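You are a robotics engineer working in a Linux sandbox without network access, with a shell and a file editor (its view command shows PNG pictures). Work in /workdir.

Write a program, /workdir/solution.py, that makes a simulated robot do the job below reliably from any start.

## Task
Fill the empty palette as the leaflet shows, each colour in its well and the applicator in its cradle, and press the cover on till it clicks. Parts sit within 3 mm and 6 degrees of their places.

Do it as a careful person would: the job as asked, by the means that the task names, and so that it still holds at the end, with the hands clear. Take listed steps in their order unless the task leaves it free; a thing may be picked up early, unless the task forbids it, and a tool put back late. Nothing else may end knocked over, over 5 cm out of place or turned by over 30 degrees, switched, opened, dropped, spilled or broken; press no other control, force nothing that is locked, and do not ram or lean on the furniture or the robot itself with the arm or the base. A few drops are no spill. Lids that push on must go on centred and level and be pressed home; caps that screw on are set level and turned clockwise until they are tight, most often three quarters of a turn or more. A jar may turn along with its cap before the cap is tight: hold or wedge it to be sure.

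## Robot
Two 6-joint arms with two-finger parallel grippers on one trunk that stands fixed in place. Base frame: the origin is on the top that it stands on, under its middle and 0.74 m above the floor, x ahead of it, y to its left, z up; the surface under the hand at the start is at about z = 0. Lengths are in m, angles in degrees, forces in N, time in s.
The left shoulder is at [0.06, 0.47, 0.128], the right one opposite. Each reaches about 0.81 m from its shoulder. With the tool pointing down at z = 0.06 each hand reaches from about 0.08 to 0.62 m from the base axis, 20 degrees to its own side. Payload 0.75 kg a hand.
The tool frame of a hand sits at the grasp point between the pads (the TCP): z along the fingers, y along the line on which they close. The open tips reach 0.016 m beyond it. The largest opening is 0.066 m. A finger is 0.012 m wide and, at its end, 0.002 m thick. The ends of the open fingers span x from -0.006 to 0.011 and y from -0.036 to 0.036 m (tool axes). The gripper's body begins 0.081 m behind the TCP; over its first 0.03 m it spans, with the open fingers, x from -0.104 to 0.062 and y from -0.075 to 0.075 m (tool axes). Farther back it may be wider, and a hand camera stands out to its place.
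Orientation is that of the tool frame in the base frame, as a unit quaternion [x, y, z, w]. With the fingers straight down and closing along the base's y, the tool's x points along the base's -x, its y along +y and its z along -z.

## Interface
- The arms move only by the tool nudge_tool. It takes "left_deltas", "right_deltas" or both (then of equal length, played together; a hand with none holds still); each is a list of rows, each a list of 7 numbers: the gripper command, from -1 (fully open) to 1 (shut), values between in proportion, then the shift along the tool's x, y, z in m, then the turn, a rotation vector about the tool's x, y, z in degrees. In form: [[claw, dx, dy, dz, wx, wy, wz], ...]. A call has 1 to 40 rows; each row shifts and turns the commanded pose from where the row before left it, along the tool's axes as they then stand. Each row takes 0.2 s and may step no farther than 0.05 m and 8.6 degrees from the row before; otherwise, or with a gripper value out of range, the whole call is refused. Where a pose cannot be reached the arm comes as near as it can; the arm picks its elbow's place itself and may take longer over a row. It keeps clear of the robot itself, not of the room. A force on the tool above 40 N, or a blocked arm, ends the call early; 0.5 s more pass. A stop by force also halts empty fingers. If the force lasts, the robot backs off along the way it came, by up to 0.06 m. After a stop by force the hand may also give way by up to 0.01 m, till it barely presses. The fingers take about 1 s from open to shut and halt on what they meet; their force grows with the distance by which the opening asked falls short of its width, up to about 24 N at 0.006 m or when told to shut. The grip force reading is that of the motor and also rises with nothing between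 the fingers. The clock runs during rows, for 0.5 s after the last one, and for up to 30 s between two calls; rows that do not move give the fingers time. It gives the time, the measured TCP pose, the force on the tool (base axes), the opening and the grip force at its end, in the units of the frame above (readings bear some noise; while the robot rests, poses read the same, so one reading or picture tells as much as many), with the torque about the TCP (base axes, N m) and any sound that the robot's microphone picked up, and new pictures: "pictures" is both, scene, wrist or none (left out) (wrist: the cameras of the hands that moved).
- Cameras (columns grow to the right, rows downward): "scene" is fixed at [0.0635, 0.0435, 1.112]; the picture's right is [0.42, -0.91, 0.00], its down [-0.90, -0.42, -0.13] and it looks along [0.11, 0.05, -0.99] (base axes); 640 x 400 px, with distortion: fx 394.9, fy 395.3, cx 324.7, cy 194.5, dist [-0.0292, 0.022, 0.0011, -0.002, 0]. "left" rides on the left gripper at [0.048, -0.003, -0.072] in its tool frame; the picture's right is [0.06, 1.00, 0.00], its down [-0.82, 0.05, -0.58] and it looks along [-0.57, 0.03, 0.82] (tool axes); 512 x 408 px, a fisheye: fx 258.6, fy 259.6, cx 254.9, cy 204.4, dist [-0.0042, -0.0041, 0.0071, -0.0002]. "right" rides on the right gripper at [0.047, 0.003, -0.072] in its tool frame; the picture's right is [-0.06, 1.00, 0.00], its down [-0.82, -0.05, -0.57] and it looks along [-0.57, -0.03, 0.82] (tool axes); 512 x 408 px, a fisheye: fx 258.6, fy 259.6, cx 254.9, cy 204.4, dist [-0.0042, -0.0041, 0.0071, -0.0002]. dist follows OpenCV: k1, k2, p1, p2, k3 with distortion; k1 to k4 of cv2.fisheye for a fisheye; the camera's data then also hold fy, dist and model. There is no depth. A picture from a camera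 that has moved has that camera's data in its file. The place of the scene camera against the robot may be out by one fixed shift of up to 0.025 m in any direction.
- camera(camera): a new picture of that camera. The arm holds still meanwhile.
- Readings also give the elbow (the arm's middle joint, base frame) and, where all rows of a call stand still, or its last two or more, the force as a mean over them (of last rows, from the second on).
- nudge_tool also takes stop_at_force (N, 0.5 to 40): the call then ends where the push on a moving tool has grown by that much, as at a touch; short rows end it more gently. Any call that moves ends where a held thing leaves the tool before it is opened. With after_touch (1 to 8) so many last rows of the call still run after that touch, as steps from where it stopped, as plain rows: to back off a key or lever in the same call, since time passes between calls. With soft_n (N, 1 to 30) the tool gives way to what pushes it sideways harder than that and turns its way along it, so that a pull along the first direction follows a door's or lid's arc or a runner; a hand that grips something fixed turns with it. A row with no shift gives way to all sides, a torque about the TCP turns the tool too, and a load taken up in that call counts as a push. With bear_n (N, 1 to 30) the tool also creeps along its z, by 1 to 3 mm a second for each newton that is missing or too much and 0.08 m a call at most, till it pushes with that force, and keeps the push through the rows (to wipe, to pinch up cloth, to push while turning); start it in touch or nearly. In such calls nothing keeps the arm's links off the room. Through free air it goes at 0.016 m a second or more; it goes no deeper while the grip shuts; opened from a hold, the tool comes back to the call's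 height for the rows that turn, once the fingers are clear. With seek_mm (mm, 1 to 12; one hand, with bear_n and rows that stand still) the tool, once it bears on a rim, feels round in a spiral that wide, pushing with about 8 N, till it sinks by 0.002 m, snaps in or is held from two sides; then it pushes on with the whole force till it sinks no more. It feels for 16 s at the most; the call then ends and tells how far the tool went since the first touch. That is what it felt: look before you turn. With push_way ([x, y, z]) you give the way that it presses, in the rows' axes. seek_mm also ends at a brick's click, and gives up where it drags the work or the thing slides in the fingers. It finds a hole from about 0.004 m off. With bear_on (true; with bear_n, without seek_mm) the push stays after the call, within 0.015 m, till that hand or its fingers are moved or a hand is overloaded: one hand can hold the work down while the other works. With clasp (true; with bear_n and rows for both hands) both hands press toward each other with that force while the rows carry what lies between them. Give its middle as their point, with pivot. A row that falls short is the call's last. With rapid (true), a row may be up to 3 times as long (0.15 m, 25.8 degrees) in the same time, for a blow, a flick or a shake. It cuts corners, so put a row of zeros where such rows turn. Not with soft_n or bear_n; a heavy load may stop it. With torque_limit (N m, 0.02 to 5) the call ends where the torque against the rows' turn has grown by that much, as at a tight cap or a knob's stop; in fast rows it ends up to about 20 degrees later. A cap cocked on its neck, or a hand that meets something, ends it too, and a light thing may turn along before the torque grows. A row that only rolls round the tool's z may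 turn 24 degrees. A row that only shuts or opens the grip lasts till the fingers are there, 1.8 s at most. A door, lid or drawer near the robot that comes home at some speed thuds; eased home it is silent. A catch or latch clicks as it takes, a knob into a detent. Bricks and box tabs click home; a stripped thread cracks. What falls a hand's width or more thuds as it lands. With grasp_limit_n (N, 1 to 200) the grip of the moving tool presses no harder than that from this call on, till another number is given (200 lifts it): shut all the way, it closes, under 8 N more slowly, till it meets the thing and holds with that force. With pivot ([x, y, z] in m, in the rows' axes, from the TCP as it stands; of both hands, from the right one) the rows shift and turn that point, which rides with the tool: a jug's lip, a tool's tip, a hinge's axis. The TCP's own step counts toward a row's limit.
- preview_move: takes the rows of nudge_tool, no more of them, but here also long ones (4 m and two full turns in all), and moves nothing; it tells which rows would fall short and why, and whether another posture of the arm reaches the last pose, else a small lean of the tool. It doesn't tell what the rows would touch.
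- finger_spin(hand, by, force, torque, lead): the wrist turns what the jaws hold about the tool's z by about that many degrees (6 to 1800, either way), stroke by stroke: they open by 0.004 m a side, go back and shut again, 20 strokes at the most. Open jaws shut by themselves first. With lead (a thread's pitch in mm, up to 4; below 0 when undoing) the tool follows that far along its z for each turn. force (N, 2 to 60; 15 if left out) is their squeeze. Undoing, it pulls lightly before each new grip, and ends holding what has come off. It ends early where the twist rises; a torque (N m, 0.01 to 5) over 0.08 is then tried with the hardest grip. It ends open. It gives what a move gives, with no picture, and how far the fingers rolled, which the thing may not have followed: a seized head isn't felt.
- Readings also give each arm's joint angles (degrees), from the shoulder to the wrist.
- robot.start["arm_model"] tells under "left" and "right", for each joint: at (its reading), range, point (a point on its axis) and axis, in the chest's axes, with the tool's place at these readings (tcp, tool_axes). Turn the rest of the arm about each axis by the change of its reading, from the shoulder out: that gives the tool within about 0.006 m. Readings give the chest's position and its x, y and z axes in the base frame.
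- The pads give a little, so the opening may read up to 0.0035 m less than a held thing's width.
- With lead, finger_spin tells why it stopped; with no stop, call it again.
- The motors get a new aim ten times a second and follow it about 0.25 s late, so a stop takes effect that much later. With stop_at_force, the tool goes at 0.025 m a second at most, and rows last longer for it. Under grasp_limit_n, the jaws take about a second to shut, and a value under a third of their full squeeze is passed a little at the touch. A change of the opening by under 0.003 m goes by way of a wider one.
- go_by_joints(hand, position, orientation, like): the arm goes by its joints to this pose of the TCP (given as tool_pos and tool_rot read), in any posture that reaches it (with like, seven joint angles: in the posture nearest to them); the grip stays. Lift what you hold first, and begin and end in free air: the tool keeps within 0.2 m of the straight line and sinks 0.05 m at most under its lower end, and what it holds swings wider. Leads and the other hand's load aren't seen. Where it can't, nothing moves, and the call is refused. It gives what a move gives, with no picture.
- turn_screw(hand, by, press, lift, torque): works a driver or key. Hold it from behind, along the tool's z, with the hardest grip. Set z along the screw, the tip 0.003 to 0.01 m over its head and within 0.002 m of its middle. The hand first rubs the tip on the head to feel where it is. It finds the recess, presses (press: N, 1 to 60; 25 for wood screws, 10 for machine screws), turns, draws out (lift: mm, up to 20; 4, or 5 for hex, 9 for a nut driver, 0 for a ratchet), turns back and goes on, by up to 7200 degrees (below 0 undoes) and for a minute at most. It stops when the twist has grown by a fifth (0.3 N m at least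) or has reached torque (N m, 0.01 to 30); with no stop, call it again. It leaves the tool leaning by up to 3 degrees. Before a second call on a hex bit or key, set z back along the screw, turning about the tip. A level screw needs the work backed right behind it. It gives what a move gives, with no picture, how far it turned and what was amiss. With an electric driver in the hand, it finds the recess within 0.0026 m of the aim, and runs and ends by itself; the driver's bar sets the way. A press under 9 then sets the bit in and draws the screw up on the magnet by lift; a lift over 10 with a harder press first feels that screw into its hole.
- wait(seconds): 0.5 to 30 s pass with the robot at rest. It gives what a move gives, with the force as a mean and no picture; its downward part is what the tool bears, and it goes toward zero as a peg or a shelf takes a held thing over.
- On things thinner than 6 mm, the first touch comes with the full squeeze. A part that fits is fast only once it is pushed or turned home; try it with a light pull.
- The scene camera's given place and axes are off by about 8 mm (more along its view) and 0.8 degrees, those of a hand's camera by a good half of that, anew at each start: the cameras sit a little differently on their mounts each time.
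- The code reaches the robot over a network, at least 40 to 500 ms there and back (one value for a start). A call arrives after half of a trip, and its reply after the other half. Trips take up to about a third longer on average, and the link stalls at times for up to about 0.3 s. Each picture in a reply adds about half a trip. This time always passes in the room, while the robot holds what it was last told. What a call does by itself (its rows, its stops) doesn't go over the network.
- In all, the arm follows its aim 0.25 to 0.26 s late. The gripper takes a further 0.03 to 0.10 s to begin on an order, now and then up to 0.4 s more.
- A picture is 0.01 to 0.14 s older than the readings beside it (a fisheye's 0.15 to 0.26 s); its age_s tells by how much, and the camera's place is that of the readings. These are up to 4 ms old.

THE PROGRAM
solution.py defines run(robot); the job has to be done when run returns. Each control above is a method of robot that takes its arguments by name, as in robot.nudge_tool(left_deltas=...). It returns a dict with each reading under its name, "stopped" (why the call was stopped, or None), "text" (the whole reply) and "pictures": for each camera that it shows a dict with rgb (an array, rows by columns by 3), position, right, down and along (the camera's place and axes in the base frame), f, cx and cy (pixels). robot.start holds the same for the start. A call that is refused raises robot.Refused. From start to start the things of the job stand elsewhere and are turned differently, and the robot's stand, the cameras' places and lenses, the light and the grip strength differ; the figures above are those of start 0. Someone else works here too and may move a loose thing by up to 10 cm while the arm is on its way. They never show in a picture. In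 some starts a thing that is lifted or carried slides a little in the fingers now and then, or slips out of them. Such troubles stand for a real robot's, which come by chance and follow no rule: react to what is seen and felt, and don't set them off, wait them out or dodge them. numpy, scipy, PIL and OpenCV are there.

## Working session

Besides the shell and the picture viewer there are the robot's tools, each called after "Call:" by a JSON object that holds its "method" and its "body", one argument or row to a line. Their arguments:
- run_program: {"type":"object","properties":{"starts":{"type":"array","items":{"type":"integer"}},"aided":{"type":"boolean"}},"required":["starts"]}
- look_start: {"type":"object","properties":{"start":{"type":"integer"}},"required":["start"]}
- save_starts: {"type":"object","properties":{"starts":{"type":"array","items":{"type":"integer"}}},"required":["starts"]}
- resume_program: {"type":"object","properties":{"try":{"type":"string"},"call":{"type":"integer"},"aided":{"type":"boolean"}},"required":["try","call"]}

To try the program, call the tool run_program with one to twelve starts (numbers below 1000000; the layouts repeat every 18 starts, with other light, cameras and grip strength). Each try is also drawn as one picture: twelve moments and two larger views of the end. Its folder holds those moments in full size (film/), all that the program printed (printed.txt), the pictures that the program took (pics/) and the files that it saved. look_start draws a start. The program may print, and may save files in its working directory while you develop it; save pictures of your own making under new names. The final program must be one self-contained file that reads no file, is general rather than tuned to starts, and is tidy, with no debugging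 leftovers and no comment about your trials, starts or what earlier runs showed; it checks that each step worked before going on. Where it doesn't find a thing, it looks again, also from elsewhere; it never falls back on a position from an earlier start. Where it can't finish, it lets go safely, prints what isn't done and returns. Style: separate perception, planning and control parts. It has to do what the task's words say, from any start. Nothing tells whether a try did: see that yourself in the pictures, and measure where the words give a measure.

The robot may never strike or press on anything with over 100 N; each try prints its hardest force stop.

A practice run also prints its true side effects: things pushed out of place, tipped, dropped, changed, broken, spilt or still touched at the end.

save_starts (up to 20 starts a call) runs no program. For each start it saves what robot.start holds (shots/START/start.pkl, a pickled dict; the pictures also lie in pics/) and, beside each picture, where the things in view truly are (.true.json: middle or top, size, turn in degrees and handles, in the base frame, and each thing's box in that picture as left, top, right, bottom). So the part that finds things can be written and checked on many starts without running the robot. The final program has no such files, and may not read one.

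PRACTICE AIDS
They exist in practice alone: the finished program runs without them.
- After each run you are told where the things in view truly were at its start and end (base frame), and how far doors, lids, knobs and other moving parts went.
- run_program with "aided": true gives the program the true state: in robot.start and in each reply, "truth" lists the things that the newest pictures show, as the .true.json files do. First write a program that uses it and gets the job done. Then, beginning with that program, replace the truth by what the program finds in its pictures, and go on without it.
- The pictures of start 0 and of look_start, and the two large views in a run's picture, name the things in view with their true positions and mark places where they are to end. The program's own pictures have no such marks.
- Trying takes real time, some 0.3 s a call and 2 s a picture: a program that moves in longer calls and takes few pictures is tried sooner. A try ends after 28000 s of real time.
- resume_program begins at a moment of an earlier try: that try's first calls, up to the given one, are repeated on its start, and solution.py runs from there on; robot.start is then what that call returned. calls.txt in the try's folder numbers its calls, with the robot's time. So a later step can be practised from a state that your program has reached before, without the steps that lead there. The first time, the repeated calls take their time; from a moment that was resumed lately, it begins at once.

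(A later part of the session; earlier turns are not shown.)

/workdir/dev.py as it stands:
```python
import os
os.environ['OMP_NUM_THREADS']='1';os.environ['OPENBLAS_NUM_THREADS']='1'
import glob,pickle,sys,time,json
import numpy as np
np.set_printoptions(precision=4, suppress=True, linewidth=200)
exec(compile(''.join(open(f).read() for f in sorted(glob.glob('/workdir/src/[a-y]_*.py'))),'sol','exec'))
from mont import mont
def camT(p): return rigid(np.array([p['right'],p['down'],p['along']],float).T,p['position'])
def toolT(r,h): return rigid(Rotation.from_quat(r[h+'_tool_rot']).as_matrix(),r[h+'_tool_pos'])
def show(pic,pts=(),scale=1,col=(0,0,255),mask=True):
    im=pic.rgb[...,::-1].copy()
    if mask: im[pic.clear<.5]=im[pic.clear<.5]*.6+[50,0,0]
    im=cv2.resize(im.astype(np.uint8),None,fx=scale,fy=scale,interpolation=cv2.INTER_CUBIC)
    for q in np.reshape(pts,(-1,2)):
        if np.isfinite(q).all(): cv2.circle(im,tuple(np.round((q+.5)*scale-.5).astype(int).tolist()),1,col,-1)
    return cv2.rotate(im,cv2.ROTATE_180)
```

```bash
cd /workdir; cat src/c_model.py src/c_table.py; cat x_log.py
```

```text
# ----------------------------------------------------------------------------------------------
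# Perception: where the hands truly are
# ----------------------------------------------------------------------------------------------

SIDES = ("right", "left")
TURNING_JOINTS = [0, 1, 3, 4, 5, 6]


def read_tool(reply, side):
    return rigid(Rotation.from_quat(reply[f"{side}_tool_rot"]).as_matrix(), reply[f"{side}_tool_pos"])


class Chain:
    """An arm's kinematics, from the model that the robot gives of itself."""

    def __init__(self, start, side):
        model = start["arm_model"][side]
        chest = rigid(np.transpose(start["chest axes"]), start["chest position"])
        self.zero = np.radians(model["at"])[TURNING_JOINTS]
        self.limits = np.radians(model["range"])[TURNING_JOINTS]
        self.points = carry(chest, model["point"])[TURNING_JOINTS]
        self.axes = unit(np.array(model["axis"])[TURNING_JOINTS] @ chest[:3, :3].T)
        self.tool = chest @ rigid(np.transpose(model["tool_axes"]), model["tcp"])
        self.shoulder = self.points[1]
        self.wrist_length = norm(self.points[4] - self.tool[:3, 3])

    def links(self, joints):
        """The tool's pose, and the axes of the joints with a point on each."""
        pose, axes, points = np.eye(4), [], []
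        for axis, point, angle in zip(self.axes, self.points, joints - self.zero):
            axes.append(pose[:3, :3] @ axis)
            points.append(carry(pose, point))
            turn = twist([0, 0, 0, *(axis * angle)])
            turn[:3, 3] = point - turn[:3, :3] @ point
            pose = pose @ turn
        return pose @ self.tool, np.array(axes), np.array(points)

    def forward(self, joints):
        return self.links(joints)[0]

    def slopes(self, joints):
        pose, axes, points = self.links(joints)
        return pose, np.hstack([np.cross(axes, pose[:3, 3] - points), axes]).T

    def wrist(self, tool):
        """The way from the shoulder to the wrist."""
        return tool[:3, 3] - self.wrist_length * tool[:3, 2] - self.shoulder

    def posture(self, tool):
        """Rough joint angles, elbow up, for a tool that points down."""
        outward, sense = heading(self.wrist(tool)), self.axes[0, 2]
        roll = wrap(outward - heading(-tool[:3, 0]))
        return np.r_[sense * outward, np.radians([20, 70, 0, 90]), sense * roll]

    def inverse(self, goal, near):
        joints = np.array(near, float)
        for _ in range(25):
            pose, slope = self.slopes(joints)
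            error = gap(goal, pose)
            if np.abs(error).max() < 1e-6:
                break
            step = np.linalg.solve(slope.T @ slope + 1e-5 * np.eye(6), slope.T @ error)
            joints += step / max(1.0, np.abs(step).max() / 0.5)
            joints[2] = np.clip(joints[2], *self.limits[2])
        return joints


@dataclass
class View:
    """A hand camera's shot with the readings that go with it."""
    side: str
    shot: dict
    joints: np.ndarray
    opening: float


class Calibration:
    """A Kalman filter over the palette's pose and each arm's errors, and the cameras' traits.

    An arm's errors are an offset at each joint, a pose between tool and fingers, and a shift of
    its foot.
    """

    def __init__(self, start):
        self.chains = {side: Chain(start, side) for side in SIDES}
        self.parts = {"left": slice(3, 18), "right": slice(18, 33)}
        arm = np.r_[np.radians([1.5, 1.2, 1.2, 3.0, 2.5, 2.5]), [0.0015] * 3, np.radians([0.5] * 3),
                    0.003, 0.003, 0.001]
        self.state = np.zeros(33)
        for part in self.parts.values():
            self.state[part.start + 6] = TIP_X
        self.covariance = np.diag(np.r_[1.0, 1.0, 1.0, arm, arm] ** 2)
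        self.tuned = set()
        self.casts = dict.fromkeys(SIDES, DECK_TINT)
        self.mounts, self.first_shots = {}, start["pictures"]
        for side in SIDES:
            shot = self.first_shots[side]
            camera = rigid(np.transpose([shot["right"], shot["down"], shot["along"]]), shot["position"])
            self.mounts[side] = inv(read_tool(start, side) @ flat(TIP_X, 0, 0)) @ camera

    @property
    def palette(self):
        return flat(*self.state[:3])

    def hand(self, side, joints, state=None):
        """The fingers' true pose at these joint readings."""
        errors = (self.state if state is None else state)[self.parts[side]]
        return shifted(self.chains[side].forward(joints + errors[:6]) @ twist(errors[6:12]), errors[12:])

    def joints(self, side, hand, near=None):
        """The joint readings at which the fingers truly have this pose."""
        chain, errors = self.chains[side], self.state[self.parts[side]]
        tool = shifted(hand, -errors[12:]) @ inv(twist(errors[6:12]))
        return chain.inverse(tool, chain.posture(tool) if near is None else near + errors[:6]) - errors[:6]

    def picture(self, view, fingers_hidden=True):
        hand = self.hand(view.side, view.joints)
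        picture = Picture(view.shot, hand @ self.mounts[view.side], self.casts[view.side])
        if fingers_hidden:
            picture.hide_fingers(hand, view.opening)
        return picture

    def field_of_view(self, side, opening):
        """A picture in the hand's own frame, to tell what would show past the fingers."""
        picture = Picture(self.first_shots[side], self.mounts[side])
        picture.hide_fingers(np.eye(4), opening)
        return picture

    def take_mount(self, views):
        """Locate a camera on its hand from views with the fingers open; tells whether that worked."""
        side = views[0].side
        mount = locate_camera_on_hand([view.shot for view in views], views[0].opening, self.mounts[side])
        if mount is not None:
            self.mounts[side] = mount
        return mount is not None

    def take_cast(self, views):
        """Learn a camera's colour cast from views of the palette's deck."""
        deck = np.vstack([deck_colours(self.picture(view), self.palette) for view in views])
        if len(deck):
            unclipped = deck.max(1) <= max(245, np.percentile(deck.max(1), 20))
            self.casts[views[0].side] = np.median(tint(deck[unclipped]), 0)[:2]

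    def observe(self, view, palette, information):
        """Take in the palette's pose as a view shows it.

        Gives the pose at which that hand, staying close to where it is, will meet the palette.
        """
        in_hand = inv(self.hand(view.side, view.joints)) @ palette

        def misfit(state):
            return untwist(inv(flat(*state[:3])) @ self.hand(view.side, view.joints, state) @ in_hand)

        noise = 4 * inv(information) + np.diag(np.square([0.0006] * 3 + [0.002] * 3))
        error, slope = jacobian(misfit, self.state)
        drift = np.zeros(len(self.state))
        drift[self.parts[view.side]][:6] = np.radians(0.04)
        for slid in (0.0003, 0.003, 0.1):
            drift[:3] = slid, slid, 5 * slid
            covariance = self.covariance + np.diag(drift ** 2)
            if error @ np.linalg.solve(slope @ covariance @ slope.T + noise, error) < 22:
                break
        if slid == 0.1 or not self.tuned:
            self.state[:3] = *palette[:2, 3], heading(palette[:3, 0])
        state = self.state
        for _ in range(3):
            error, slope = jacobian(misfit, state)
            gain = covariance @ slope.T @ inv(slope @ covariance @ slope.T + noise)
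            state = self.state - gain @ (error + slope @ (self.state - state))
        self.state, self.covariance = state, covariance - gain @ slope @ covariance
        self.tuned.add(view.side)
        local = np.diag(np.square([0.002] * 3 + [0.008] * 3))
        return self.palette @ twist(local @ np.linalg.solve(local + 4 * inv(information), misfit(state)))

# ----------------------------------------------------------------------------------------------
# Perception: what is known of the things on the table
# ----------------------------------------------------------------------------------------------

class Pan:
    """A loose pan and the sightings of it."""

    def __init__(self, top, sightings):
        self.top, self.sightings, self.misses = top, sightings, 0
        self.closeness = 0.0

    @property
    def look(self):
        weights = [(0.2 if disc.clipped else 1) * disc.support / max(norm(disc.centre - disc.eye), 0.25) ** 3
                   for disc in self.sightings]
        return np.average([disc.look for disc in self.sightings], 0, weights)

    def resembles(self, disc):
        return norm((disc.look - self.look) * [1, 2, 0.6, 0]) < 0.3 + 0.15 * norm(self.look[:2])

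    def add(self, disc, top):
        closeness = norm(top - disc.eye) ** -6
        self.closeness = closeness + 0.5 * self.closeness
        self.top = self.top + (top - self.top) * closeness / self.closeness
        self.top[2] = top[2]
        self.sightings.append(disc)
        self.misses = 0


class Table:
    """Where the things lie, as the pictures so far have shown."""

    def __init__(self, calibration):
        self.calibration = calibration
        self.trays, self.pans = [], []
        self.leaflet = self.cover = self.applicator = None
        self.contents = [None] * len(WELLS)

    @property
    def palette(self):
        return self.calibration.palette

    @property
    def filled(self):
        return np.array([shade is not None for shade in self.contents])

    def see_palette(self, view, held=None, search=False):
        """The palette's pose in this view and the information in it, or None.

        held are points that outline what the hand holds. Without search the palette is only
        looked for where it was last seen.
        """
        picture, tuned = self.calibration.picture(view), self.calibration.tuned
        if held is not None:
            picture.hide(held, 3)
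        fit = fit_palette(picture, self.palette, self.filled) if view.side in tuned else None
        if fit and norm(gap(fit[0], self.palette) * [1, 1, 0, 0, 0, 0.1]) > 0.008:
            fit = fit_palette(picture, fit[0], self.filled, whole=True)
        if not fit and search:
            fit = find_palette(picture, self.filled, self.palette if tuned else None)
        return fit

    def take_survey(self, pictures):
        """Take in pictures that together show the whole table."""
        chart = TableMap(pictures)
        self.trays = [(pose, half) for pose, half in
                      ((chart.pan_tray(), PAN_TRAY_HALF), (chart.cover_tray(), COVER_TRAY_HALF)) if pose is not None]
        leaflet, self.cover = chart.leaflet(), chart.cover(self.palette)
        self.leaflet = self.leaflet if leaflet is None else leaflet
        if self.cover is not None:
            self.cover[2, 3] = self.floor(self.cover[:3, 3])
        self.applicator = None
        for picture in pictures:
            self.take_pans(picture)
        sightings = [(norm(pose[:3, 3] - picture.eye), pose) for picture in pictures
                     for pose in self.applicators(picture, picture.eye, 1.3 * picture.eye[2])]
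        if sightings:
            self.applicator = min(sightings, key=lambda sighting: sighting[0])[1]

    def floor(self, point):
        """The height of what a thing at this point rests on."""
        if beyond(self.palette, PALETTE_HALF, point) < 0:
            return DECK_Z
        return TRAY_FLOOR if any(beyond(pose, half, point) < 0 for pose, half in self.trays) else 0.0

    def pan_top(self, disc):
        """The middle of the top of the pan that this disc shows."""
        seated = at_height(disc.eye, disc.centre, SEATED_TOP)
        if norm(carry(self.palette, WELLS + SEATED_TOP * UP) - seated, axis=1).min() < 0.002:
            return seated
        return at_height(disc.eye, disc.centre, self.floor(disc.centre) + PAN_HEIGHT)

    def in_sight(self, eye, point):
        """Whether nothing tall stands at point or between it and eye."""
        return point[0] > -0.05 and self.room(along(point, eye, np.linspace(0, 0.7, 30)), cover=False) > 0.003

    def may_be_pan(self, disc, discs):
        if disc.dark and any(other.dark and 0 < norm(other.centre - disc.centre) < 0.068 for other in discs):
            return False
        if self.cover is not None and beyond(self.cover, PALETTE_HALF, disc.centre) < 0:
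            return False
        if beyond(self.palette, PALETTE_HALF, disc.centre) < 0 and norm(disc.centre - disc.eye) > 0.26:
            return False
        apart = norm(carry(self.palette, WELLS)[:, :2] - at_height(disc.eye, disc.centre, 0.015)[:2], axis=1)
        if apart.min() < 0.012 and (self.filled[apart.argmin()] or disc.dark and apart.min() < 0.008):
            return False
        return self.in_sight(disc.eye, disc.centre) and shade_costs(disc.look).min() < 11

    def take_pans(self, picture):
        """Bring the list of loose pans up to date with a picture."""
        discs = find_discs(picture)
        discs = [disc for disc in discs if self.may_be_pan(disc, discs)]
        for pan in list(self.pans):
            away = norm(pan.top - picture.eye)
            near = [disc for disc in discs
                    if norm(self.pan_top(disc) - pan.top) < 0.022 and pan.resembles(disc)]
            in_plain_view = (away < 1.5 * picture.eye[2] and self.in_sight(picture.eye, pan.top)
                             and picture.shows(picture.pixels(pan.top + 0.02 * ring(8))).all())
            disc = near[0] if near else measure_disc(picture, pan.top) if in_plain_view else None
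            if near or disc and disc.support > 0.5 and pan.resembles(disc) and norm(disc.centre - pan.top) < 0.012:
                pan.add(disc, self.pan_top(disc))
                discs = [other for other in discs if other not in near]
            elif in_plain_view:
                pan.misses += 2 if away < 0.2 else 1
                if pan.misses >= 2:
                    self.pans.remove(pan)
        for disc in discs:
            self.pans.append(Pan(self.pan_top(disc), []))
            self.pans[-1].add(disc, self.pan_top(disc))

    def pan_of(self, shade):
        """The loose pan of this shade, or None; each shade is given to one pan at the most."""
        if not self.pans:
            return None
        wanted = [name not in self.contents for name in SHADES]
        costs = np.array([shade_costs(pan.look) + 2 / len(pan.sightings) for pan in self.pans])
        costs = np.where(wanted, np.minimum(costs, 10), 10)
        for pan, index in zip(*linear_sum_assignment(costs)):
            if list(SHADES)[index] == shade and costs[pan, index] < 10:
                return self.pans[pan]
        return None

    def applicators(self, picture, around, reach):
        """Poses of what the picture shows like the applicator, resting on whatever is there."""
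        poses = find_handles(picture, [*around[:2], self.floor(around) + APPLICATOR_RADIUS], reach)
        for pose in poses:
            pose[:3, 3] = at_height(picture.eye, pose[:3, 3], self.floor(pose[:3, 3]) + APPLICATOR_RADIUS)
        return [pose for pose in poses if self.in_sight(picture.eye, pose[:3, 3])]

    def room(self, points, cover=True):
        """The least distance from these points to the tall things: leaflet, posts, walls and cover."""
        points = np.asarray(points)
        rooms = [WALL_Y - np.abs(points[:, 1])]
        for x, y, radius, height in POSTS:
            rooms.append(np.maximum(norm(points[:, :2] - (x, y), axis=1) - radius, points[:, 2] - height))
        if self.leaflet is not None:
            x, y, z = carry(inv(self.leaflet), points).T
            rooms.append(np.max([(LEAFLET_LEAN * z - x) / np.hypot(1, LEAFLET_LEAN),
                                 np.abs(y) - LEAFLET_HALF, z - LEAFLET_HEIGHT], 0))
        if cover and self.cover is not None:
            above = points[:, 2] - self.cover[2, 3]
            rooms.append(np.maximum(beyond(self.cover, PALETTE_HALF, points), above - COVER_HEIGHT))
            rooms.append(np.maximum(beyond(self.cover, (0, 0), points) - KNOB_RADIUS, above - KNOB_TOP))
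        return np.min(rooms)

    def low_edges(self, but):
        """Points along the upper edges of the low things, leaving out the one that lies at but."""
        applicator = rectangle((APPLICATOR_LENGTH / 2, APPLICATOR_RADIUS)) + APPLICATOR_RADIUS * UP
        tops = [pan.top for pan in self.pans] + list(carry(self.palette, WELLS[self.filled] + SEATED_TOP * UP))
        things = [(rigid(None, top), PAN_RADIUS * ring(24)) for top in tops]
        things += [(self.applicator, applicator), (self.cover, rectangle(PALETTE_HALF) + COVER_HEIGHT * UP)]
        edges = [carry(pose, outline) for pose, outline in things
                 if pose is not None and norm(pose[:2, 3] - but[:2]) > 0.005]
        edges += [carry(pose, rectangle(half - inset) + TRAY_RIM * UP)
                  for pose, half in self.trays for inset in (0, RIM_WIDTH)]
        return np.vstack([*edges, carry(self.palette, rectangle(PALETTE_HALF) + DECK_Z * UP)])

import pickle,sys,time,traceback
np.set_printoptions(precision=1, suppress=True, linewidth=220)
LOG=[];MM=np.array([1e3,1e3,1e3,57.3,57.3,57.3]);JOB=[];TRUE={};NOW=[0]
def note(**k): LOG.append(k)
def caller(n=3):
    f=sys._getframe(2);names=[]
    while f and len(names)<n:
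        if f.f_code.co_name not in('view_from','<lambda>','<listcomp>','follow','persist','_w','w','do','run','send'): names.append(f.f_code.co_name)
        f=f.f_back
    return '<'.join(names)
_send=Arm.send
def send(self,commands,hold=0,**o):
    try: _send(self,commands,hold,**o)
    finally:
        NOW[0]=self.reply['t']
        for t in self.reply.get('truth') or []: TRUE[t['name']]=t
        note(kind='send',tag=caller(),side=self.side,cmd=self.command.copy(),q=self.joints.copy(),sag=self.sag.copy(),play=self.play.copy(),opts=o,hand=self.hand,reply={k:v for k,v in self.reply.items() if k!='pictures'})
        h=[l for l in self.reply['text'].splitlines() if l.startswith('heard')]
        if h: print('   ',NOW[0],h)
Arm.send=send
_view=Arm.view
def view(self,path):
    v=_view(self,path);c=self.calibration;j=JOB[0]
    note(kind='look',n=sum(e['kind']=='look' for e in LOG),tag=caller(2),t=self.reply['t'],side=self.side,shot={**v.shot,'rgb':cv2.imencode('.png',v.shot['rgb'])[1]},hand=self.hand,mount=c.mounts[self.side],cast=c.casts[self.side],q=self.joints.copy(),opening=self.opening,truth=self.reply.get('truth'),state=c.state.copy(),filled=j.table.filled,in_hand=j.load and j.load.in_hand.copy())
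    return v
Arm.view=view
def nlook(): return sum(e['kind']=='look' for e in LOG)-1
def wrapm(cls,name,after):
    f=getattr(cls,name)
    def _w(self,*a,**k):
        r=f(self,*a,**k);after(self,r,*a,**k);return r
    setattr(cls,name,_w)
wrapm(Job,'__init__',lambda s,r,*a:JOB.append(s))
def _mv(s,m,part,src,held,side):
    print(f'\n[{NOW[0]:.0f}s #{nlook()}] {part.name} at',src[:3,3]*1e3,None if m is None else f'{m.grip.side} t{m.grip.tilt} d{m.grip.depth*1e3} turn{np.degrees(m.grip.turn):.0f} spin{np.degrees(m.spin):.0f} c{m.cost:.1f}'+('' if m.spot is None else f' spot{m.spot[:2,3]*1e3}'),'held' if held else '')
wrapm(Planner,'move',_mv)
for C in (PanPart,ApplicatorPart,CoverPart):
    wrapm(C,'refine',lambda s,r,p,pose,*a:r is None and print('    refine FAILED'))
    wrapm(C,'refine_held',lambda s,r,p,pose:print('    held FAILED') if r is None else print('    held',untwist(inv(JOB[0].arm.hand)@r)[:3]*1e3,'d',f'{norm(gap(r,pose)[:3])*1e3:.1f}',end=' '))
    wrapm(C,'see_seated',lambda s,r,p:print(f'    seated #{nlook()}',None if r is None else f'{untwist(r)*MM} {s.misfit(r):.2f}',truth_rel(s)))
def truth_rel(part):
    n={'the applicator':'double-ended applicator','the cover':'clear palette cover'}.get(part.name) or part.shade+' eyeshadow pan'
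    if n not in TRUE or 'empty palette' not in TRUE: return ''
    t,p=TRUE[n],TRUE['empty palette'];e=carry(inv(flat(*p['centre'][:2],np.radians(p['yaw']))),t['centre'])-part.place[:3,3]
    return f"TRUE {e[:2]*1e3} {t['foot_top_z']} tilt {t['tilt']}"
_tp=Job.see_palette
def tp(self,view,search=False):
    b=self.table.palette;r=_tp(self,view,search)
    if r is None:
        if not search: print(f'    #{nlook()} no palette')
    elif self.table.leaflet is not None:
        if norm(gap(r,b)[:3])>.0015: print('    pal',gap(r,b)*MM,'post',gap(self.table.palette,b)[[0,1,5]]*[1e3,1e3,57])
        if self.load and not search and tname(self.load.part) in TRUE:
            t,p=TRUE[tname(self.load.part)],TRUE['empty palette'];c=np.array([*t['centre'][:2],t['foot_top_z'][0]-self.load.part.foot])
            print(' true',carry(inv(self.arm.hand)@r@inv(flat(*p['centre'][:2],np.radians(p['yaw']))),c)*1e3,'tilt',t['tilt'])
    return r
Job.see_palette=tp
def tname(part): return {'the applicator':'double-ended applicator','the cover':'clear palette cover'}.get(part.name) or part.shade+' eyeshadow pan'
_tri=triangulate
def triangulate(e1,p1,e2,p2):
    r=_tri(e1,p1,e2,p2);sl=lambda e,p:norm((p-e)[:2])/(e-p)[2];print(f'    tri dz {(r-p2)[2]*1e3:.1f} slopes {sl(e1,p1):.2f} {sl(e2,p2):.2f}');return r
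GOAL=[None]
wrapm(Arm,'go',lambda s,r,g,*a,**k:GOAL.__setitem__(0,g))
def _size(s,r,p,pose):
    if r is not None and sys._getframe(2).f_code.co_name=='sight':
        rays,_=disc_outline(p,r,POWDER_RADIUS,(.78,1.22));rad=np.percentile(norm(meet_plane(r,p.eye,rays,0.),axis=1),[25,50])
        print('    size dz',(p.eye[2]-r[2,3])*(1-POWDER_RADIUS/rad)*1e3,end='')
wrapm(PanPart,'refine',_size)
_close=Arm.close
def close(self,sq):
    e=gap(GOAL[0],self.hand);h=self.hand;_close(self,sq);print('    grasp err',e[:3]*1e3,'crept',gap(self.hand,h)[:3]*1e3,'opening',self.opening)
Arm.close=close
for nm in('press_in','press_cover'):
    def mk(f):
        def w(self,hand,*a):
            e=gap(self.arm.hand,hand)[:3]*1e3
            try: return f(self,hand,*a)
            finally: print('    hover',e,'pressed',gap(self.arm.hand,hand)*MM,self.arm.reply[self.arm.side+'_wrist_force'])
        return w
    setattr(Job,nm,mk(getattr(Job,nm)))
wrapm(Job,'survey',lambda s,r:print('survey',NOW[0],'pal',untwist(s.table.palette)[[0,1,5]]*[1e3,1e3,57.3],'pans',len(s.table.pans),[n for n in SHADES if s.table.pan_of(n) is None and n not in s.table.contents],'trays',len(s.table.trays),[x is not None for x in (s.table.leaflet,s.table.cover,s.table.applicator)]))
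SETB=[]
def _si(self,m): Exception.__init__(self,m);SETB.append(f'{NOW[0]:.0f}s #{nlook()} {m[:110]}')
Setback.__init__=_si
_run=run
def run(robot):
    note(kind='start',start=robot.start);t0=time.process_time()
    try: _run(robot)
    except Exception: traceback.print_exc(file=sys.stdout)
    finally:
        print(' '*3000+'\n'+'SETBACKS',*SETB,sep='\n  ');print('END t',NOW[0],'cpu',time.process_time()-t0,'looks',nlook(),'sends',sum(e['kind']=='send' for e in LOG));pickle.dump(LOG,open('log.pkl','wb'))
```

```bash
cd /workdir; for s in 2 4 5; do echo "=== $s"; awk '/the applicator at/{f=1} f' runs/016_start$s/printed.txt | cut -c1-220 | head -60; done
```

```text
=== 2
[698s #88] the applicator at [ 148.8 -230.5    4.5] right t-10 d-3.0 turn180 spin180 c0.7 
    tri dz 2.7 slopes 0.75 0.23
    grasp err [ 0.4  0.4 -1.1] crept [0.4 2.1 3.4] opening 0.0
Setback: the applicator is not in the fingers

[719s #90] the applicator at [ 147.7 -227.8    4.5] right t-10 d-3.0 turn180 spin180 c5.7 
    tri dz -2.0 slopes 0.75 0.26
    grasp err [-0.3 -0.5  0. ] crept [-0.  -0.2 -0. ] opening 0.0078
    held [ 0.4  0.  13.9] d 0.2  true [ 0.2  0.4 15.8] tilt 45
    held [ 0.2  0.  13.9] d 0.2  true [ 0.6 -0.  15.5] tilt 44
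    hover [-0.3 -0.2 10.3] pressed [-0.9 -0.3 -0.4  0.2 -0.1 -0.2] [0.0, 0.5, 4.0]
    seated #95 [ 1.6  0.2  0.   0.   0.  -0.8] 0.72 TRUE [-1.6  0.4] [0.01, 0.023] tilt 45
    seated #96 [ 1.  -0.2  0.   0.   0.  -0.9] 0.45 TRUE [-1.6  0.4] [0.01, 0.023] tilt 45

[753s #96] the cover at [ 378.6 -354.5    4. ] right t0 d24.0 turn255 spin180 c0.6 
    tri dz -2.1 slopes 0.60 0.30
    grasp err [-0.3 -0.8  0.3] crept [-0.5  0.8 -0.8] opening 0.0208
    held [ 0.1  0.1 37.1] d 1.9  true [ 0.4  0.8 38.2] tilt 1
    held [ 0.  -0.3 37. ] d 0.4  true [ 0.9  0.9 39.3] tilt 1
    783.7 ['heard: snap']
    hover [ 0.7 -0.2 16.2] pressed [ 0.7  0.7 -0.6  0.1 -0.1  0.2] [-0.3, -3.8, 14.3]
Setback: the cover does not sit in its place

[792s #101] the cover at [359.5 -82.6   6. ] right t0 d24.0 turn210 spin180 c0.3 
Setback: the cover is not where it was

[794s #102] the cover at [360.2 -68.2  -1.1] right t0 d24.0 turn165 spin180 c0.8 
Setback: the cover is not where it was

[798s #103] the cover at [359.4 -83.3   6.7] right t0 d24.0 turn150 spin180 c0.8 
    tri dz -1.9 slopes 0.62 0.29
    grasp err [-0.2 -0.4 -0.5] crept [-1.4 -0.1  0.3] opening 0.0208
    held [-0.8  0.2 38.5] d 2.3     #106 no palette
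Setback: the palette is not found

[828s #110] the cover at [349.6 -97.9 150.7] right t0 d24.0 turn150 spin180 c5.4 held
    held [-0.8  0.1 38.4] d 0.2     #111 no palette
Setback: the palette is not found

[849s #115] the cover at [ 349.  -100.9  146.7] right t0 d24.0 turn150 spin180 c10.3 held
    held [-0.8  0.1 38.4] d 0.0     #116 no palette
Setback: the palette is not found
    held [-0.9 -0.3 38.1] d 0.5 Setback: no hand can bring the cover to its place

[883s #121] the cover at [360.8 -82.8  11. ] right t0 d24.0 turn285 spin180 c4.8 
    tri dz -0.4 slopes 0.62 0.28
    grasp err [-0.7  1.   0.6] crept [-0.1 -0.1  0.9] opening 0.0206
    held [ 3.1 -1.1 38.4] d 4.7     #124 no palette
Setback: the palette is not found

[916s #128] the cover at [348.8 -99.  150.1] right t0 d24.0 turn285 spin180 c7.4 held
    held [ 0.3  0.1 38.9] d 3.1     #129 no palette
Setback: the palette is not found
Giving up (the palette is not found). Not done: the cover.
    held [ 1.6 -0.7 38.8] d 1.6                                                                                                                                                                                             
SETBACKS
  715s #90 the applicator is not in the fingers
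  792s #101 the cover does not sit in its place
  794s #102 the cover is not where it was
  798s #103 the cover is not where it was
=== 4
[596s #86] the applicator at [ 246.9 -273.4    8.5] right t-10 d-3.0 turn180 spin0 c2.7 
    tri dz -0.7 slopes 0.76 0.18
    grasp err [0.4 0.5 0.3] crept [ 0.3 -0.2  0.5] opening 0.0082
    held [ 0.4  0.  14.2] d 0.8  true [-0.8 -0.2 18.1] tilt 2
    held [ 0.4  0.  14.2] d 0.0  true [-1.  -0.4 18. ] tilt 3
    hover [ 0.7  0.  10. ] pressed [ 0.1  0.5  2.7  0.1 -0.3  0.2] [0.1, 2.4, 10.9]
    seated #91 [-0.   0.1  0.   0.   0.   0.5] 0.23 TRUE [-0.5  1.3] [0.012, 0.021] tilt 0

[637s #91] the cover at [ 376. -276.    4.] right t0 d24.0 turn330 spin180 c0.3 
    tri dz 1.9 slopes 0.64 0.23
    grasp err [ 2.3  0.4 -0.3] crept [-0.  -0.   0.5] opening 0.0211
    held [-2.  -0.3 43.3] d 2.6  true [-2.5 -0.  46.7] tilt 2
    held [-2.  -0.2 43. ] d 0.3  true [-2.3  0.1 44.6] tilt 1
    661.8 ['heard: snap']
    hover [-0.2 -0.6 17.6] pressed [-0.6 -0.  -0.7  0.1 -0.2 -0. ] [-1.3, -3.0, 14.1]
Setback: the cover does not sit in its place

[669s #96] the cover at [247.9 -20.6   6. ] right t0 d24.0 turn285 spin180 c0.6 
    tri dz -4.3 slopes 0.61 0.24
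    grasp err [ 0.1 -0.6  1. ] crept [ 0.7 -0.4 -0. ] opening 0.0207
    held [ 0.7  1.1 34.4] d 4.7     #99 no palette
Setback: the palette is not found

[700s #103] the cover at [239.  -38.6 152.7] right t0 d24.0 turn285 spin180 c5.3 held
    held [ 0.9  0.6 34.5] d 0.6     #104 no palette
Setback: the palette is not found

[719s #108] the cover at [239.9 -38.3 152.9] right t0 d24.0 turn285 spin180 c10.2 held
    held [ 0.6  0.9 34.6] d 0.4     #109 no palette
Setback: the palette is not found
    held [ 0.7  0.8 34.6] d 0.1 Setback: no hand can bring the cover to its place

[749s #114] the cover at [249.5 -18.6  11. ] right t0 d24.0 turn30 spin180 c0.6 
    tri dz 1.4 slopes 0.62 0.24
    grasp err [-0.3 -0.6  0.6] crept [-0.6 -1.5 -0. ] opening 0.0211
    held [ 0.2 -1.7 40.8] d 2.5     #117 no palette
Setback: the palette is not found

[780s #121] the cover at [241.  -41.2 144.4] right t0 d24.0 turn30 spin180 c5.3 held
    held [ 0.4 -1.7 40.8] d 0.2     #122 no palette
Setback: the palette is not found

[799s #126] the cover at [241.8 -40.2 146.9] right t0 d24.0 turn30 spin180 c10.2 held
    held [ 0.7 -1.9 40.9] d 0.4     #127 no palette
Setback: the palette is not found
    held [ 1.6 -2.4 41.1] d 1.0 Setback: no hand can bring the cover to its place
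Giving up (no hand can bring the cover to its place). Not done: the cover.
                                                                                                                                                                                                                            
SETBACKS
  351s #52 the blue pan is not where it was
  669s #96 the cover does not sit in its place
  700s #103 the palette is not found
  719s #108 the palette is not found
  737s #113 the palette is not found
  749s #114 no hand can bring the cover to its place
  780s #121 the palette is not found
  799s #126 the palette is not found
  818s #131 the palette is not found
  829s #132 no hand can bring the cover to its place
END t 834.9 cpu 59.872696157 looks 132 sends 306
=== 5
[602s #84] the applicator at [  66.4 -208.6    4.5] right t-10 d-3.0 turn0 spin180 c1.9 
    tri dz -0.1 slopes 0.74 0.26
    grasp err [-0.6 -1.1 -0.3] crept [0.6 0.5 0.4] opening 0.0084
    held [ 1.  -0.  14.9] d 0.2  true [ 0.4 -2.  18. ] tilt 1
    held [ 1.  -0.  14.9] d 0.0  true [ 0.4 -1.5 17.4] tilt 1
    hover [-0.5 -0.2  9.3] pressed [ 0.6  0.8  2.4  0.4 -0.1  0.6] [-0.1, -0.2, 8.5]
    seated #89 [-0.1  0.8  0.   0.   0.   0.6] 0.36 TRUE [-0.5  1.2] [0.012, 0.021] tilt 0
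    pal [-1.7  0.4  0.3  0.6 -0.5  0.5] post [-2.  -0.   0.5]
    seated #90 [0.7 0.6 0.  0.  0.  0.5] 0.43 TRUE [-0.5  1.2] [0.012, 0.021] tilt 0

[653s #90] the cover at [ 318. -290.    4.] right t0 d24.0 turn300 spin0 c0.5 
    tri dz 0.5 slopes 0.64 0.30
    grasp err [ 1.  -0.8 -0. ] crept [-0.4 -0.6  0.2] opening 0.0211
    held [-1.2 -0.  40.1] d 0.2  true [-0.9  0.3 44.2] tilt 2
    held [ 3.9  3.2 38.1] d 6.4  true [-0.9  0.4 42.4] tilt 1
    hover [ 0.7  0.  16.7] pressed [ 0.5  2.8  3.4  1.7 -0.4  0.5] [-2.8, -7.0, 33.3]
Setback: the cover does not click

[692s #94] the cover at [222.9 -33.1  26.5] right t0 d24.0 turn300 spin0 c0.2 held
    held [-0.9  1.2 37.7] d 5.3  true [-2.1  0.5 44.5] tilt 4
    held [-1.6  1.1 37.9] d 0.7  true [-0.5  0.8 40.2] tilt 1
    702.8 ['heard: snap']
    hover [ 0.2  0.2 16.3] pressed [-1.2  1.3  0.2  0.6 -0.2  0.2] [0.1, -2.2, 14.2]
Setback: the cover does not sit in its place

[712s #97] the cover at [222.6 -34.9   6. ] right t0 d24.0 turn240 spin0 c0.2 
    refine FAILED
Setback: the cover is not where it was

[718s #99] the cover at [223.1 -40.   10.1] right t0 d24.0 turn195 spin0 c0.8 
    tri dz -0.8 slopes 0.63 0.31
    grasp err [0.7 1.9 1.6] crept [-0.2  1.3  1.1] opening 0.021
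    held [-1.6 -0.1 37.9] d 1.7     #102 no palette
Setback: the palette is not found

[752s #106] the cover at [215.6 -53.9 149.1] right t0 d24.0 turn195 spin0 c5.4 held
    held [-2.1 -0.4 38.1] d 0.6     #107 no palette
Setback: the palette is not found

[772s #111] the cover at [215.2 -52.8 149.7] right t0 d24.0 turn195 spin0 c10.3 held
    held [-1.8 -0.1 38. ] d 0.4     #112 no palette
Setback: the palette is not found
    held [-1.9 -0.2 38. ] d 0.1 Setback: no hand can bring the cover to its place

[805s #117] the cover at [224.4 -33.9  11. ] right t0 d24.0 turn330 spin0 c4.6 
    tri dz 3.3 slopes 0.64 0.30
    grasp err [ 0.4 -0.4  0.9] crept [-0.4 -0.3 -0.1] opening 0.021
    held [-0.3  0.4 42.2] d 3.3     pal [-1.9 -2.9 14.1 -1.3 -0.3  0. ] post [-2.2 -2.4 -0.1]
 true [-0.3  0.4 24. ] tilt 1
    held [ 6.8  0.3 42.7] d 7.2     pal [-0.2  0.9 15.1 -2.1  0.1 -0. ] post [-0.5  1.4 -0.3]
 true [-0.5 -0.1 14.4] tilt 2
    hover [-0.4 -0.1 16.5] pressed [  1.9   0.9 -21.5   0.3  -0.    0.3] [-0.2, 0.1, -3.6]
Setback: the cover does not click

[840s #121] the cover at [222.5 -34.4  23.5] right t0 d24.0 turn330 spin0 c2.2 held
    held [ 6.7  1.6 43.7] d 1.7     #122 no palette
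Setback: the palette is not found
Giving up (the palette is not found). Not done: the cover.
    held [ 6.9  1.9 43.9] d 0.5                                                                                                                                                                                             
SETBACKS
```

```bash
cd /workdir; for s in 6 7 8; do echo "=== $s"; awk '/the applicator at/{f=1} f' runs/016_start$s/printed.txt | cut -c1-220 | head -50; done; ls runs/016_start8; cat vl.py
```

```text
=== 6
[614s #87] the applicator at [ 136.1 -156.4    4.5] right t-10 d-3.0 turn0 spin180 c0.4 
    tri dz 1.1 slopes 0.78 0.22
    grasp err [1.3 0.3 0.5] crept [ 0.2 -0.3  0.1] opening 0.0081
    held [-0.5 -0.  13.5] d 0.2  true [-1.7 -0.6 14.7] tilt 0
    held [-0.5 -0.  13.5] d 0.0  true [-1.  -1.1 14.4] tilt 0
    hover [-0.6 -0.3 10. ] pressed [-0.1  0.9  1.  -0.1 -0.2  0.1] [-0.9, 1.1, 7.8]
    seated #92 [-0.2  0.9  0.   0.   0.   0. ] 0.41 TRUE [-0.   0.5] [0.012, 0.021] tilt 0
    seated #93 [0.3 0.6 0.  0.  0.  0.1] 0.30 TRUE [-0.   0.5] [0.012, 0.021] tilt 0

[652s #93] the cover at [ 354. -376.    4.] right t0 d24.0 turn315 spin180 c0.4 
    tri dz 0.7 slopes 0.65 0.26
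    grasp err [-0.7 -0.1  0.3] crept [-0.6 -0.2  0. ] opening 0.0211
    held [ 0.3 -0.3 40.9] d 1.3  true [-1.6 -0.  43.5] tilt 1
    held [ 0.4 -0.6 41.3] d 0.5  true [-1.  -0.1 44.1] tilt 1
    hover [ 0.7 -0.3 16.8] pressed [ 4.7 -1.2  2.   1.1 -1.  -0.2] [-6.5, -8.6, 28.6]
Setback: the cover does not click

[686s #97] the cover at [349.5 -71.9  19.5] right t0 d24.0 turn315 spin180 c0.1 held
    held [ 1.5  0.9 40.8] d 1.9  true [-1.3 -0.  48.5] tilt 4
    held [ 1.3  0.6 41. ] d 0.4  true [-0.6  0.5 42.7] tilt 1
    695.9 ['heard: snap']
    hover [ 0.2  0.6 17.1] pressed [-0.5 -0.8 -0.1  0.6  0.1  0. ] [-4.6, -4.7, 17.2]
Setback: the cover does not sit in its place

[703s #100] the cover at [344.7 -70.    6. ] right t0 d24.0 turn0 spin180 c0.4 
    tri dz -1.0 slopes 0.63 0.28
    grasp err [-0.1 -0.2 -1. ] crept [ 0.1 -0.4  0. ] opening 0.0209
    held [ 0.4 -0.8 39.2] d 2.1     #103 no palette
Setback: the palette is not found

[733s #107] the cover at [334.4 -87.8 145.9] right t0 d24.0 turn0 spin180 c5.2 held
    held [ 0.4 -0.3 39.2] d 0.5     #108 no palette
Setback: the palette is not found

[751s #112] the cover at [332.5 -88.1 147.7] right t0 d24.0 turn0 spin180 c10.1 held
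    held [ 0.6 -0.7 39.1] d 0.4     #113 no palette
Setback: the palette is not found
    held [ 0.6 -0.6 39.1] d 0.1 Setback: no hand can bring the cover to its place

[780s #118] the cover at [344.3 -68.4  11. ] right t0 d24.0 turn255 spin180 c0.7 
    tri dz -6.3 slopes 0.62 0.27
    grasp err [-0.1 -0.9 -0.8] crept [-0.6 -0.1 -0.1] opening 0.021
    held [ 1.  -0.7 34.3] d 6.6     #121 no palette
Setback: the palette is not found

[811s #125] the cover at [333.4 -88.4 150.8] right t0 d24.0 turn255 spin180 c5.3 held
    held [ 1.  -0.9 34.3] d 0.2     #126 no palette
Setback: the palette is not found

[830s #130] the cover at [333.6 -89.5 151.3] right t0 d24.0 turn255 spin180 c10.3 held
=== 7
[715s #96] the applicator at [ 140.4 -162.1    4.5] right t-10 d-3.0 turn180 spin180 c1.6 
    tri dz -1.1 slopes 0.76 0.24
    grasp err [-1.1 -0.   0.2] crept [ 0.  -0.7 -0. ] opening 0.0081
    held [ 2.4 -0.  14.1] d 0.8  true [ 2.6  1.2 15.6] tilt 1
    held [ 2.4 -0.  14.1] d 0.0  true [ 3.4  1.6 15.2] tilt 0
    hover [-1.2 -2.2  8.6] pressed [-0.9 -0.2  0.5 -0.1  0.1 -0. ] [-1.8, -2.8, 8.3]
    seated #101 [ 0.1  0.2  0.   0.   0.  -0.2] 0.11 TRUE [-0.   1.5] [0.012, 0.021] tilt 0

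[746s #101] the cover at [ 370.5 -366.8    4. ] right t0 d24.0 turn315 spin180 c0.4 
    tri dz 0.4 slopes 0.63 0.26
    grasp err [1.4 0.2 1.6] crept [-0.4 -0.2 -0.1] opening 0.0212
    held [-1.9 -0.2 39. ] d 0.7  true [-3.1  0.3 41.9] tilt 1
    held [-1.8 -0.7 39.4] d 0.7  true [-3.9  0.  41.8] tilt 1
    hover [-0.5  0.7 15.1] pressed [-0.2  2.9  2.2  1.3 -0.9  0.4] [-6.6, -6.3, 26.1]
Setback: the cover does not click

[786s #105] the cover at [349.2 -65.2  22.1] right t0 d24.0 turn315 spin180 c0.0 held
    held [-0.5 -0.9 38.8] d 1.5  true [-2.5 -0.3 44.6] tilt 3
    held [-0.6 -1.  38.8] d 0.1  true [-2.  -0.9 40.7] tilt 1
    796.8 ['heard: snap']
    hover [ 1.1 -0.3 16.3] pressed [-0.7 -1.  -0.4  0.2 -0.2  0.2] [-1.6, -3.1, 13.1]
Setback: the cover does not sit in its place

[804s #108] the cover at [348.2 -67.    6. ] right t0 d24.0 turn0 spin180 c0.5 
    tri dz 0.5 slopes 0.63 0.27
    grasp err [ 0.5  0.1 -0.3] crept [-0.  -0.6  0.5] opening 0.0211
    held [-1.9 -0.1 40.5] d 0.8     #111 no palette
Setback: the palette is not found

[836s #115] the cover at [337.9 -82.1 142.5] right t0 d24.0 turn0 spin180 c5.2 held
    held [-1.3 -0.  40.4] d 0.5     #116 no palette
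Setback: the palette is not found

[854s #120] the cover at [337.2 -83.6 146.7] right t0 d24.0 turn0 spin180 c10.2 held
    held [-1.6 -0.4 40.4] d 0.4     #121 no palette
Setback: the palette is not found
    held [-1.8 -0.  40.5] d 0.3 Setback: no hand can bring the cover to its place

[883s #126] the cover at [346.9 -66.2  11. ] right t0 d24.0 turn255 spin180 c0.7 
    tri dz -3.2 slopes 0.61 0.27
    grasp err [-0.9  0.2 -0.8] crept [ 0.2 -0.2 -0. ] opening 0.0213
    held [ 1.3 -0.2 36.6] d 4.2     #129 no palette
Setback: the palette is not found

[915s #133] the cover at [337.1 -84.6 146.7] right t0 d24.0 turn255 spin180 c5.3 held
    held [ 1.4 -0.2 36.6] d 0.0     #134 no palette
Setback: the palette is not found

[935s #138] the cover at [336.1 -86.2 151. ] right t0 d24.0 turn255 spin180 c10.3 held
    held [ 1.5 -0.4 36.6] d 0.2     #139 no palette
=== 8
[617s #85] the applicator at [ 140.6 -230.4    4.5] right t-10 d-3.0 turn180 spin180 c0.8 
    tri dz -0.8 slopes 0.82 0.28
    grasp err [-1.1  0.7  0.5] crept [-0.4  0.7  0.1] opening 0.0082
    held [ 1.   0.  13.7] d 0.0  true [ 0.6  0.3 14.2] tilt 1
    held [ 1.   0.  13.7] d 0.0  true [ 0.6  0.3 14.3] tilt 0
    hover [-0.5  0.4  9.9] pressed [-0.2 -0.1  0.4  0.1  0.1 -0.2] [-0.1, 0.2, 3.6]
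    seated #90 [ 1.1  0.7  0.   0.   0.  -0.2] 0.62 TRUE [-0. -0.] [0.012, 0.021] tilt 0
    seated #91 [ 0.7  0.7  0.   0.   0.  -0.2] 0.44 TRUE [-0. -0.] [0.012, 0.021] tilt 0

[659s #91] the cover at [ 372.8 -330.2    4. ] right t0 d24.0 turn255 spin180 c0.7 
    tri dz -2.6 slopes 0.63 0.33
    grasp err [ 0.8 -0.6 -0.2] crept [-0.2 -0.4  0. ] opening 0.0209
    held [-0.4  0.1 37.7] d 2.7     #94 no palette
Setback: the palette is not where it was

[685s #95] the cover at [299.3 -75.   88. ] right t0 d24.0 turn255 spin180 c5.2 held
    held [ 6.5  5.8 38.1] d 9.0  true [-1.5  0.2 38.7] tilt 0
    held [ 7.3  8.9 38.7] d 3.2  true [-3.4 -2.  48.5] tilt 5
    hover [-0.1  0.2 17.8] pressed [ 2.5  3.8  8.5  1.8 -1.  -0. ] [-6.2, -7.0, 33.5]
Setback: the cover does not click

[704s #97] the cover at [311.3 -51.5  23.6] right t0 d24.0 turn255 spin180 c5.2 held
    held [ 8.6  8.4 38.9] d 1.3  true [-2.  -5.3 57.3] tilt 9
    held [ 1.4  0.3 38.4] d 10.8  true [-0.  -4.4 51.3] tilt 7
    hover [ 0.3 -0.4 15.8] pressed [ 2.7  1.2  1.7  1.  -0.6  0.2] [-4.4, -11.9, 32.3]
Setback: the cover does not click
    held [ 8.2  8.3 38.6] d 10.5 Setback: no hand can bring the cover to its place

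[742s #100] the cover at [ 377.4 -323.5    4. ] right t0 d24.0 turn300 spin180 c0.9 
Setback: the cover is not where it was

[746s #101] the cover at [ 379.6 -338.5    5.9] right t0 d24.0 turn300 spin180 c0.9 
    tri dz 0.7 slopes 0.65 0.31
    grasp err [-1.  -0.9 -0.4] crept [-0.2 -0.4  0. ] opening 0.0209
    held [ 0.9  0.2 41. ] d 0.6  true [ 0.7 -1.5 42.5] tilt 1
    held [ 0.7  0.3 40.9] d 0.3  true [ 0.2 -0.8 41.4] tilt 0
    769.5 ['heard: snap']
    hover [-0.5 -0.  17.4] pressed [-0.5 -0.3 -1.   0.1 -0.3 -0. ] [-1.6, -0.8, 13.6]
Setback: the cover does not sit in its place

[779s #106] the cover at [308.9 -55.7   6. ] right t0 d24.0 turn195 spin180 c0.3 
Setback: the cover is not where it was

[785s #108] the cover at [309.  -55.2   8.9] right t0 d24.0 turn165 spin180 c4.2 
    tri dz -3.1 slopes 0.66 0.31
    grasp err [0.8 0.4 0.7] crept [-0.8 -0.7  0.1] opening 0.021
    held [-1.5  0.6 35.9] d 3.6     #111 no palette
Setback: the palette is not found

[819s #115] the cover at [300.1 -70.5 151.7] right t0 d24.0 turn165 spin180 c7.1 held
calls.txt
film
film.png
log.pkl
pics
printed.txt
solution.py
from dev import *
def load(run):
    L=pickle.load(open(glob.glob(f'/workdir/runs/{run}*/log.pkl')[0],'rb'))
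    for e in L:
        if e['kind']=='look' and e['shot']['rgb'].ndim<3: e['shot']['rgb']=cv2.imdecode(e['shot']['rgb'],1)
    return L
def looks(run): return [e for e in load(run) if e['kind']=='look']
def picof(e,mask=True):
    p=Picture(e['shot'],e['hand']@e['mount'],e.get('cast',DECK_TINT))
    if mask: p.hide_fingers(e['hand'],e['opening'])
    return p
if __name__=='__main__':
    L=looks(sys.argv[1]);ims=[]
    idx=eval(sys.argv[2]) if len(sys.argv)>2 else range(len(L))
    for i in idx:
        if i>=len(L):break
        e=L[i];im=show(picof(e),mask=False);cv2.putText(im,f"{i} {e['tag']}",(5,20),0,.6,(0,255,255),2);ims.append(im)
    mont(ims,int(sys.argv[3]) if len(sys.argv)>3 else 4,float(sys.argv[4]) if len(sys.argv)>4 else 0.8,'v/a.png')
```

```bash
cd /workdir; python vl.py 016_start8 "[92,93,94,95,96,97,98,99,104,105,106,107]" 4 0.9
```

```text
(no output)
```

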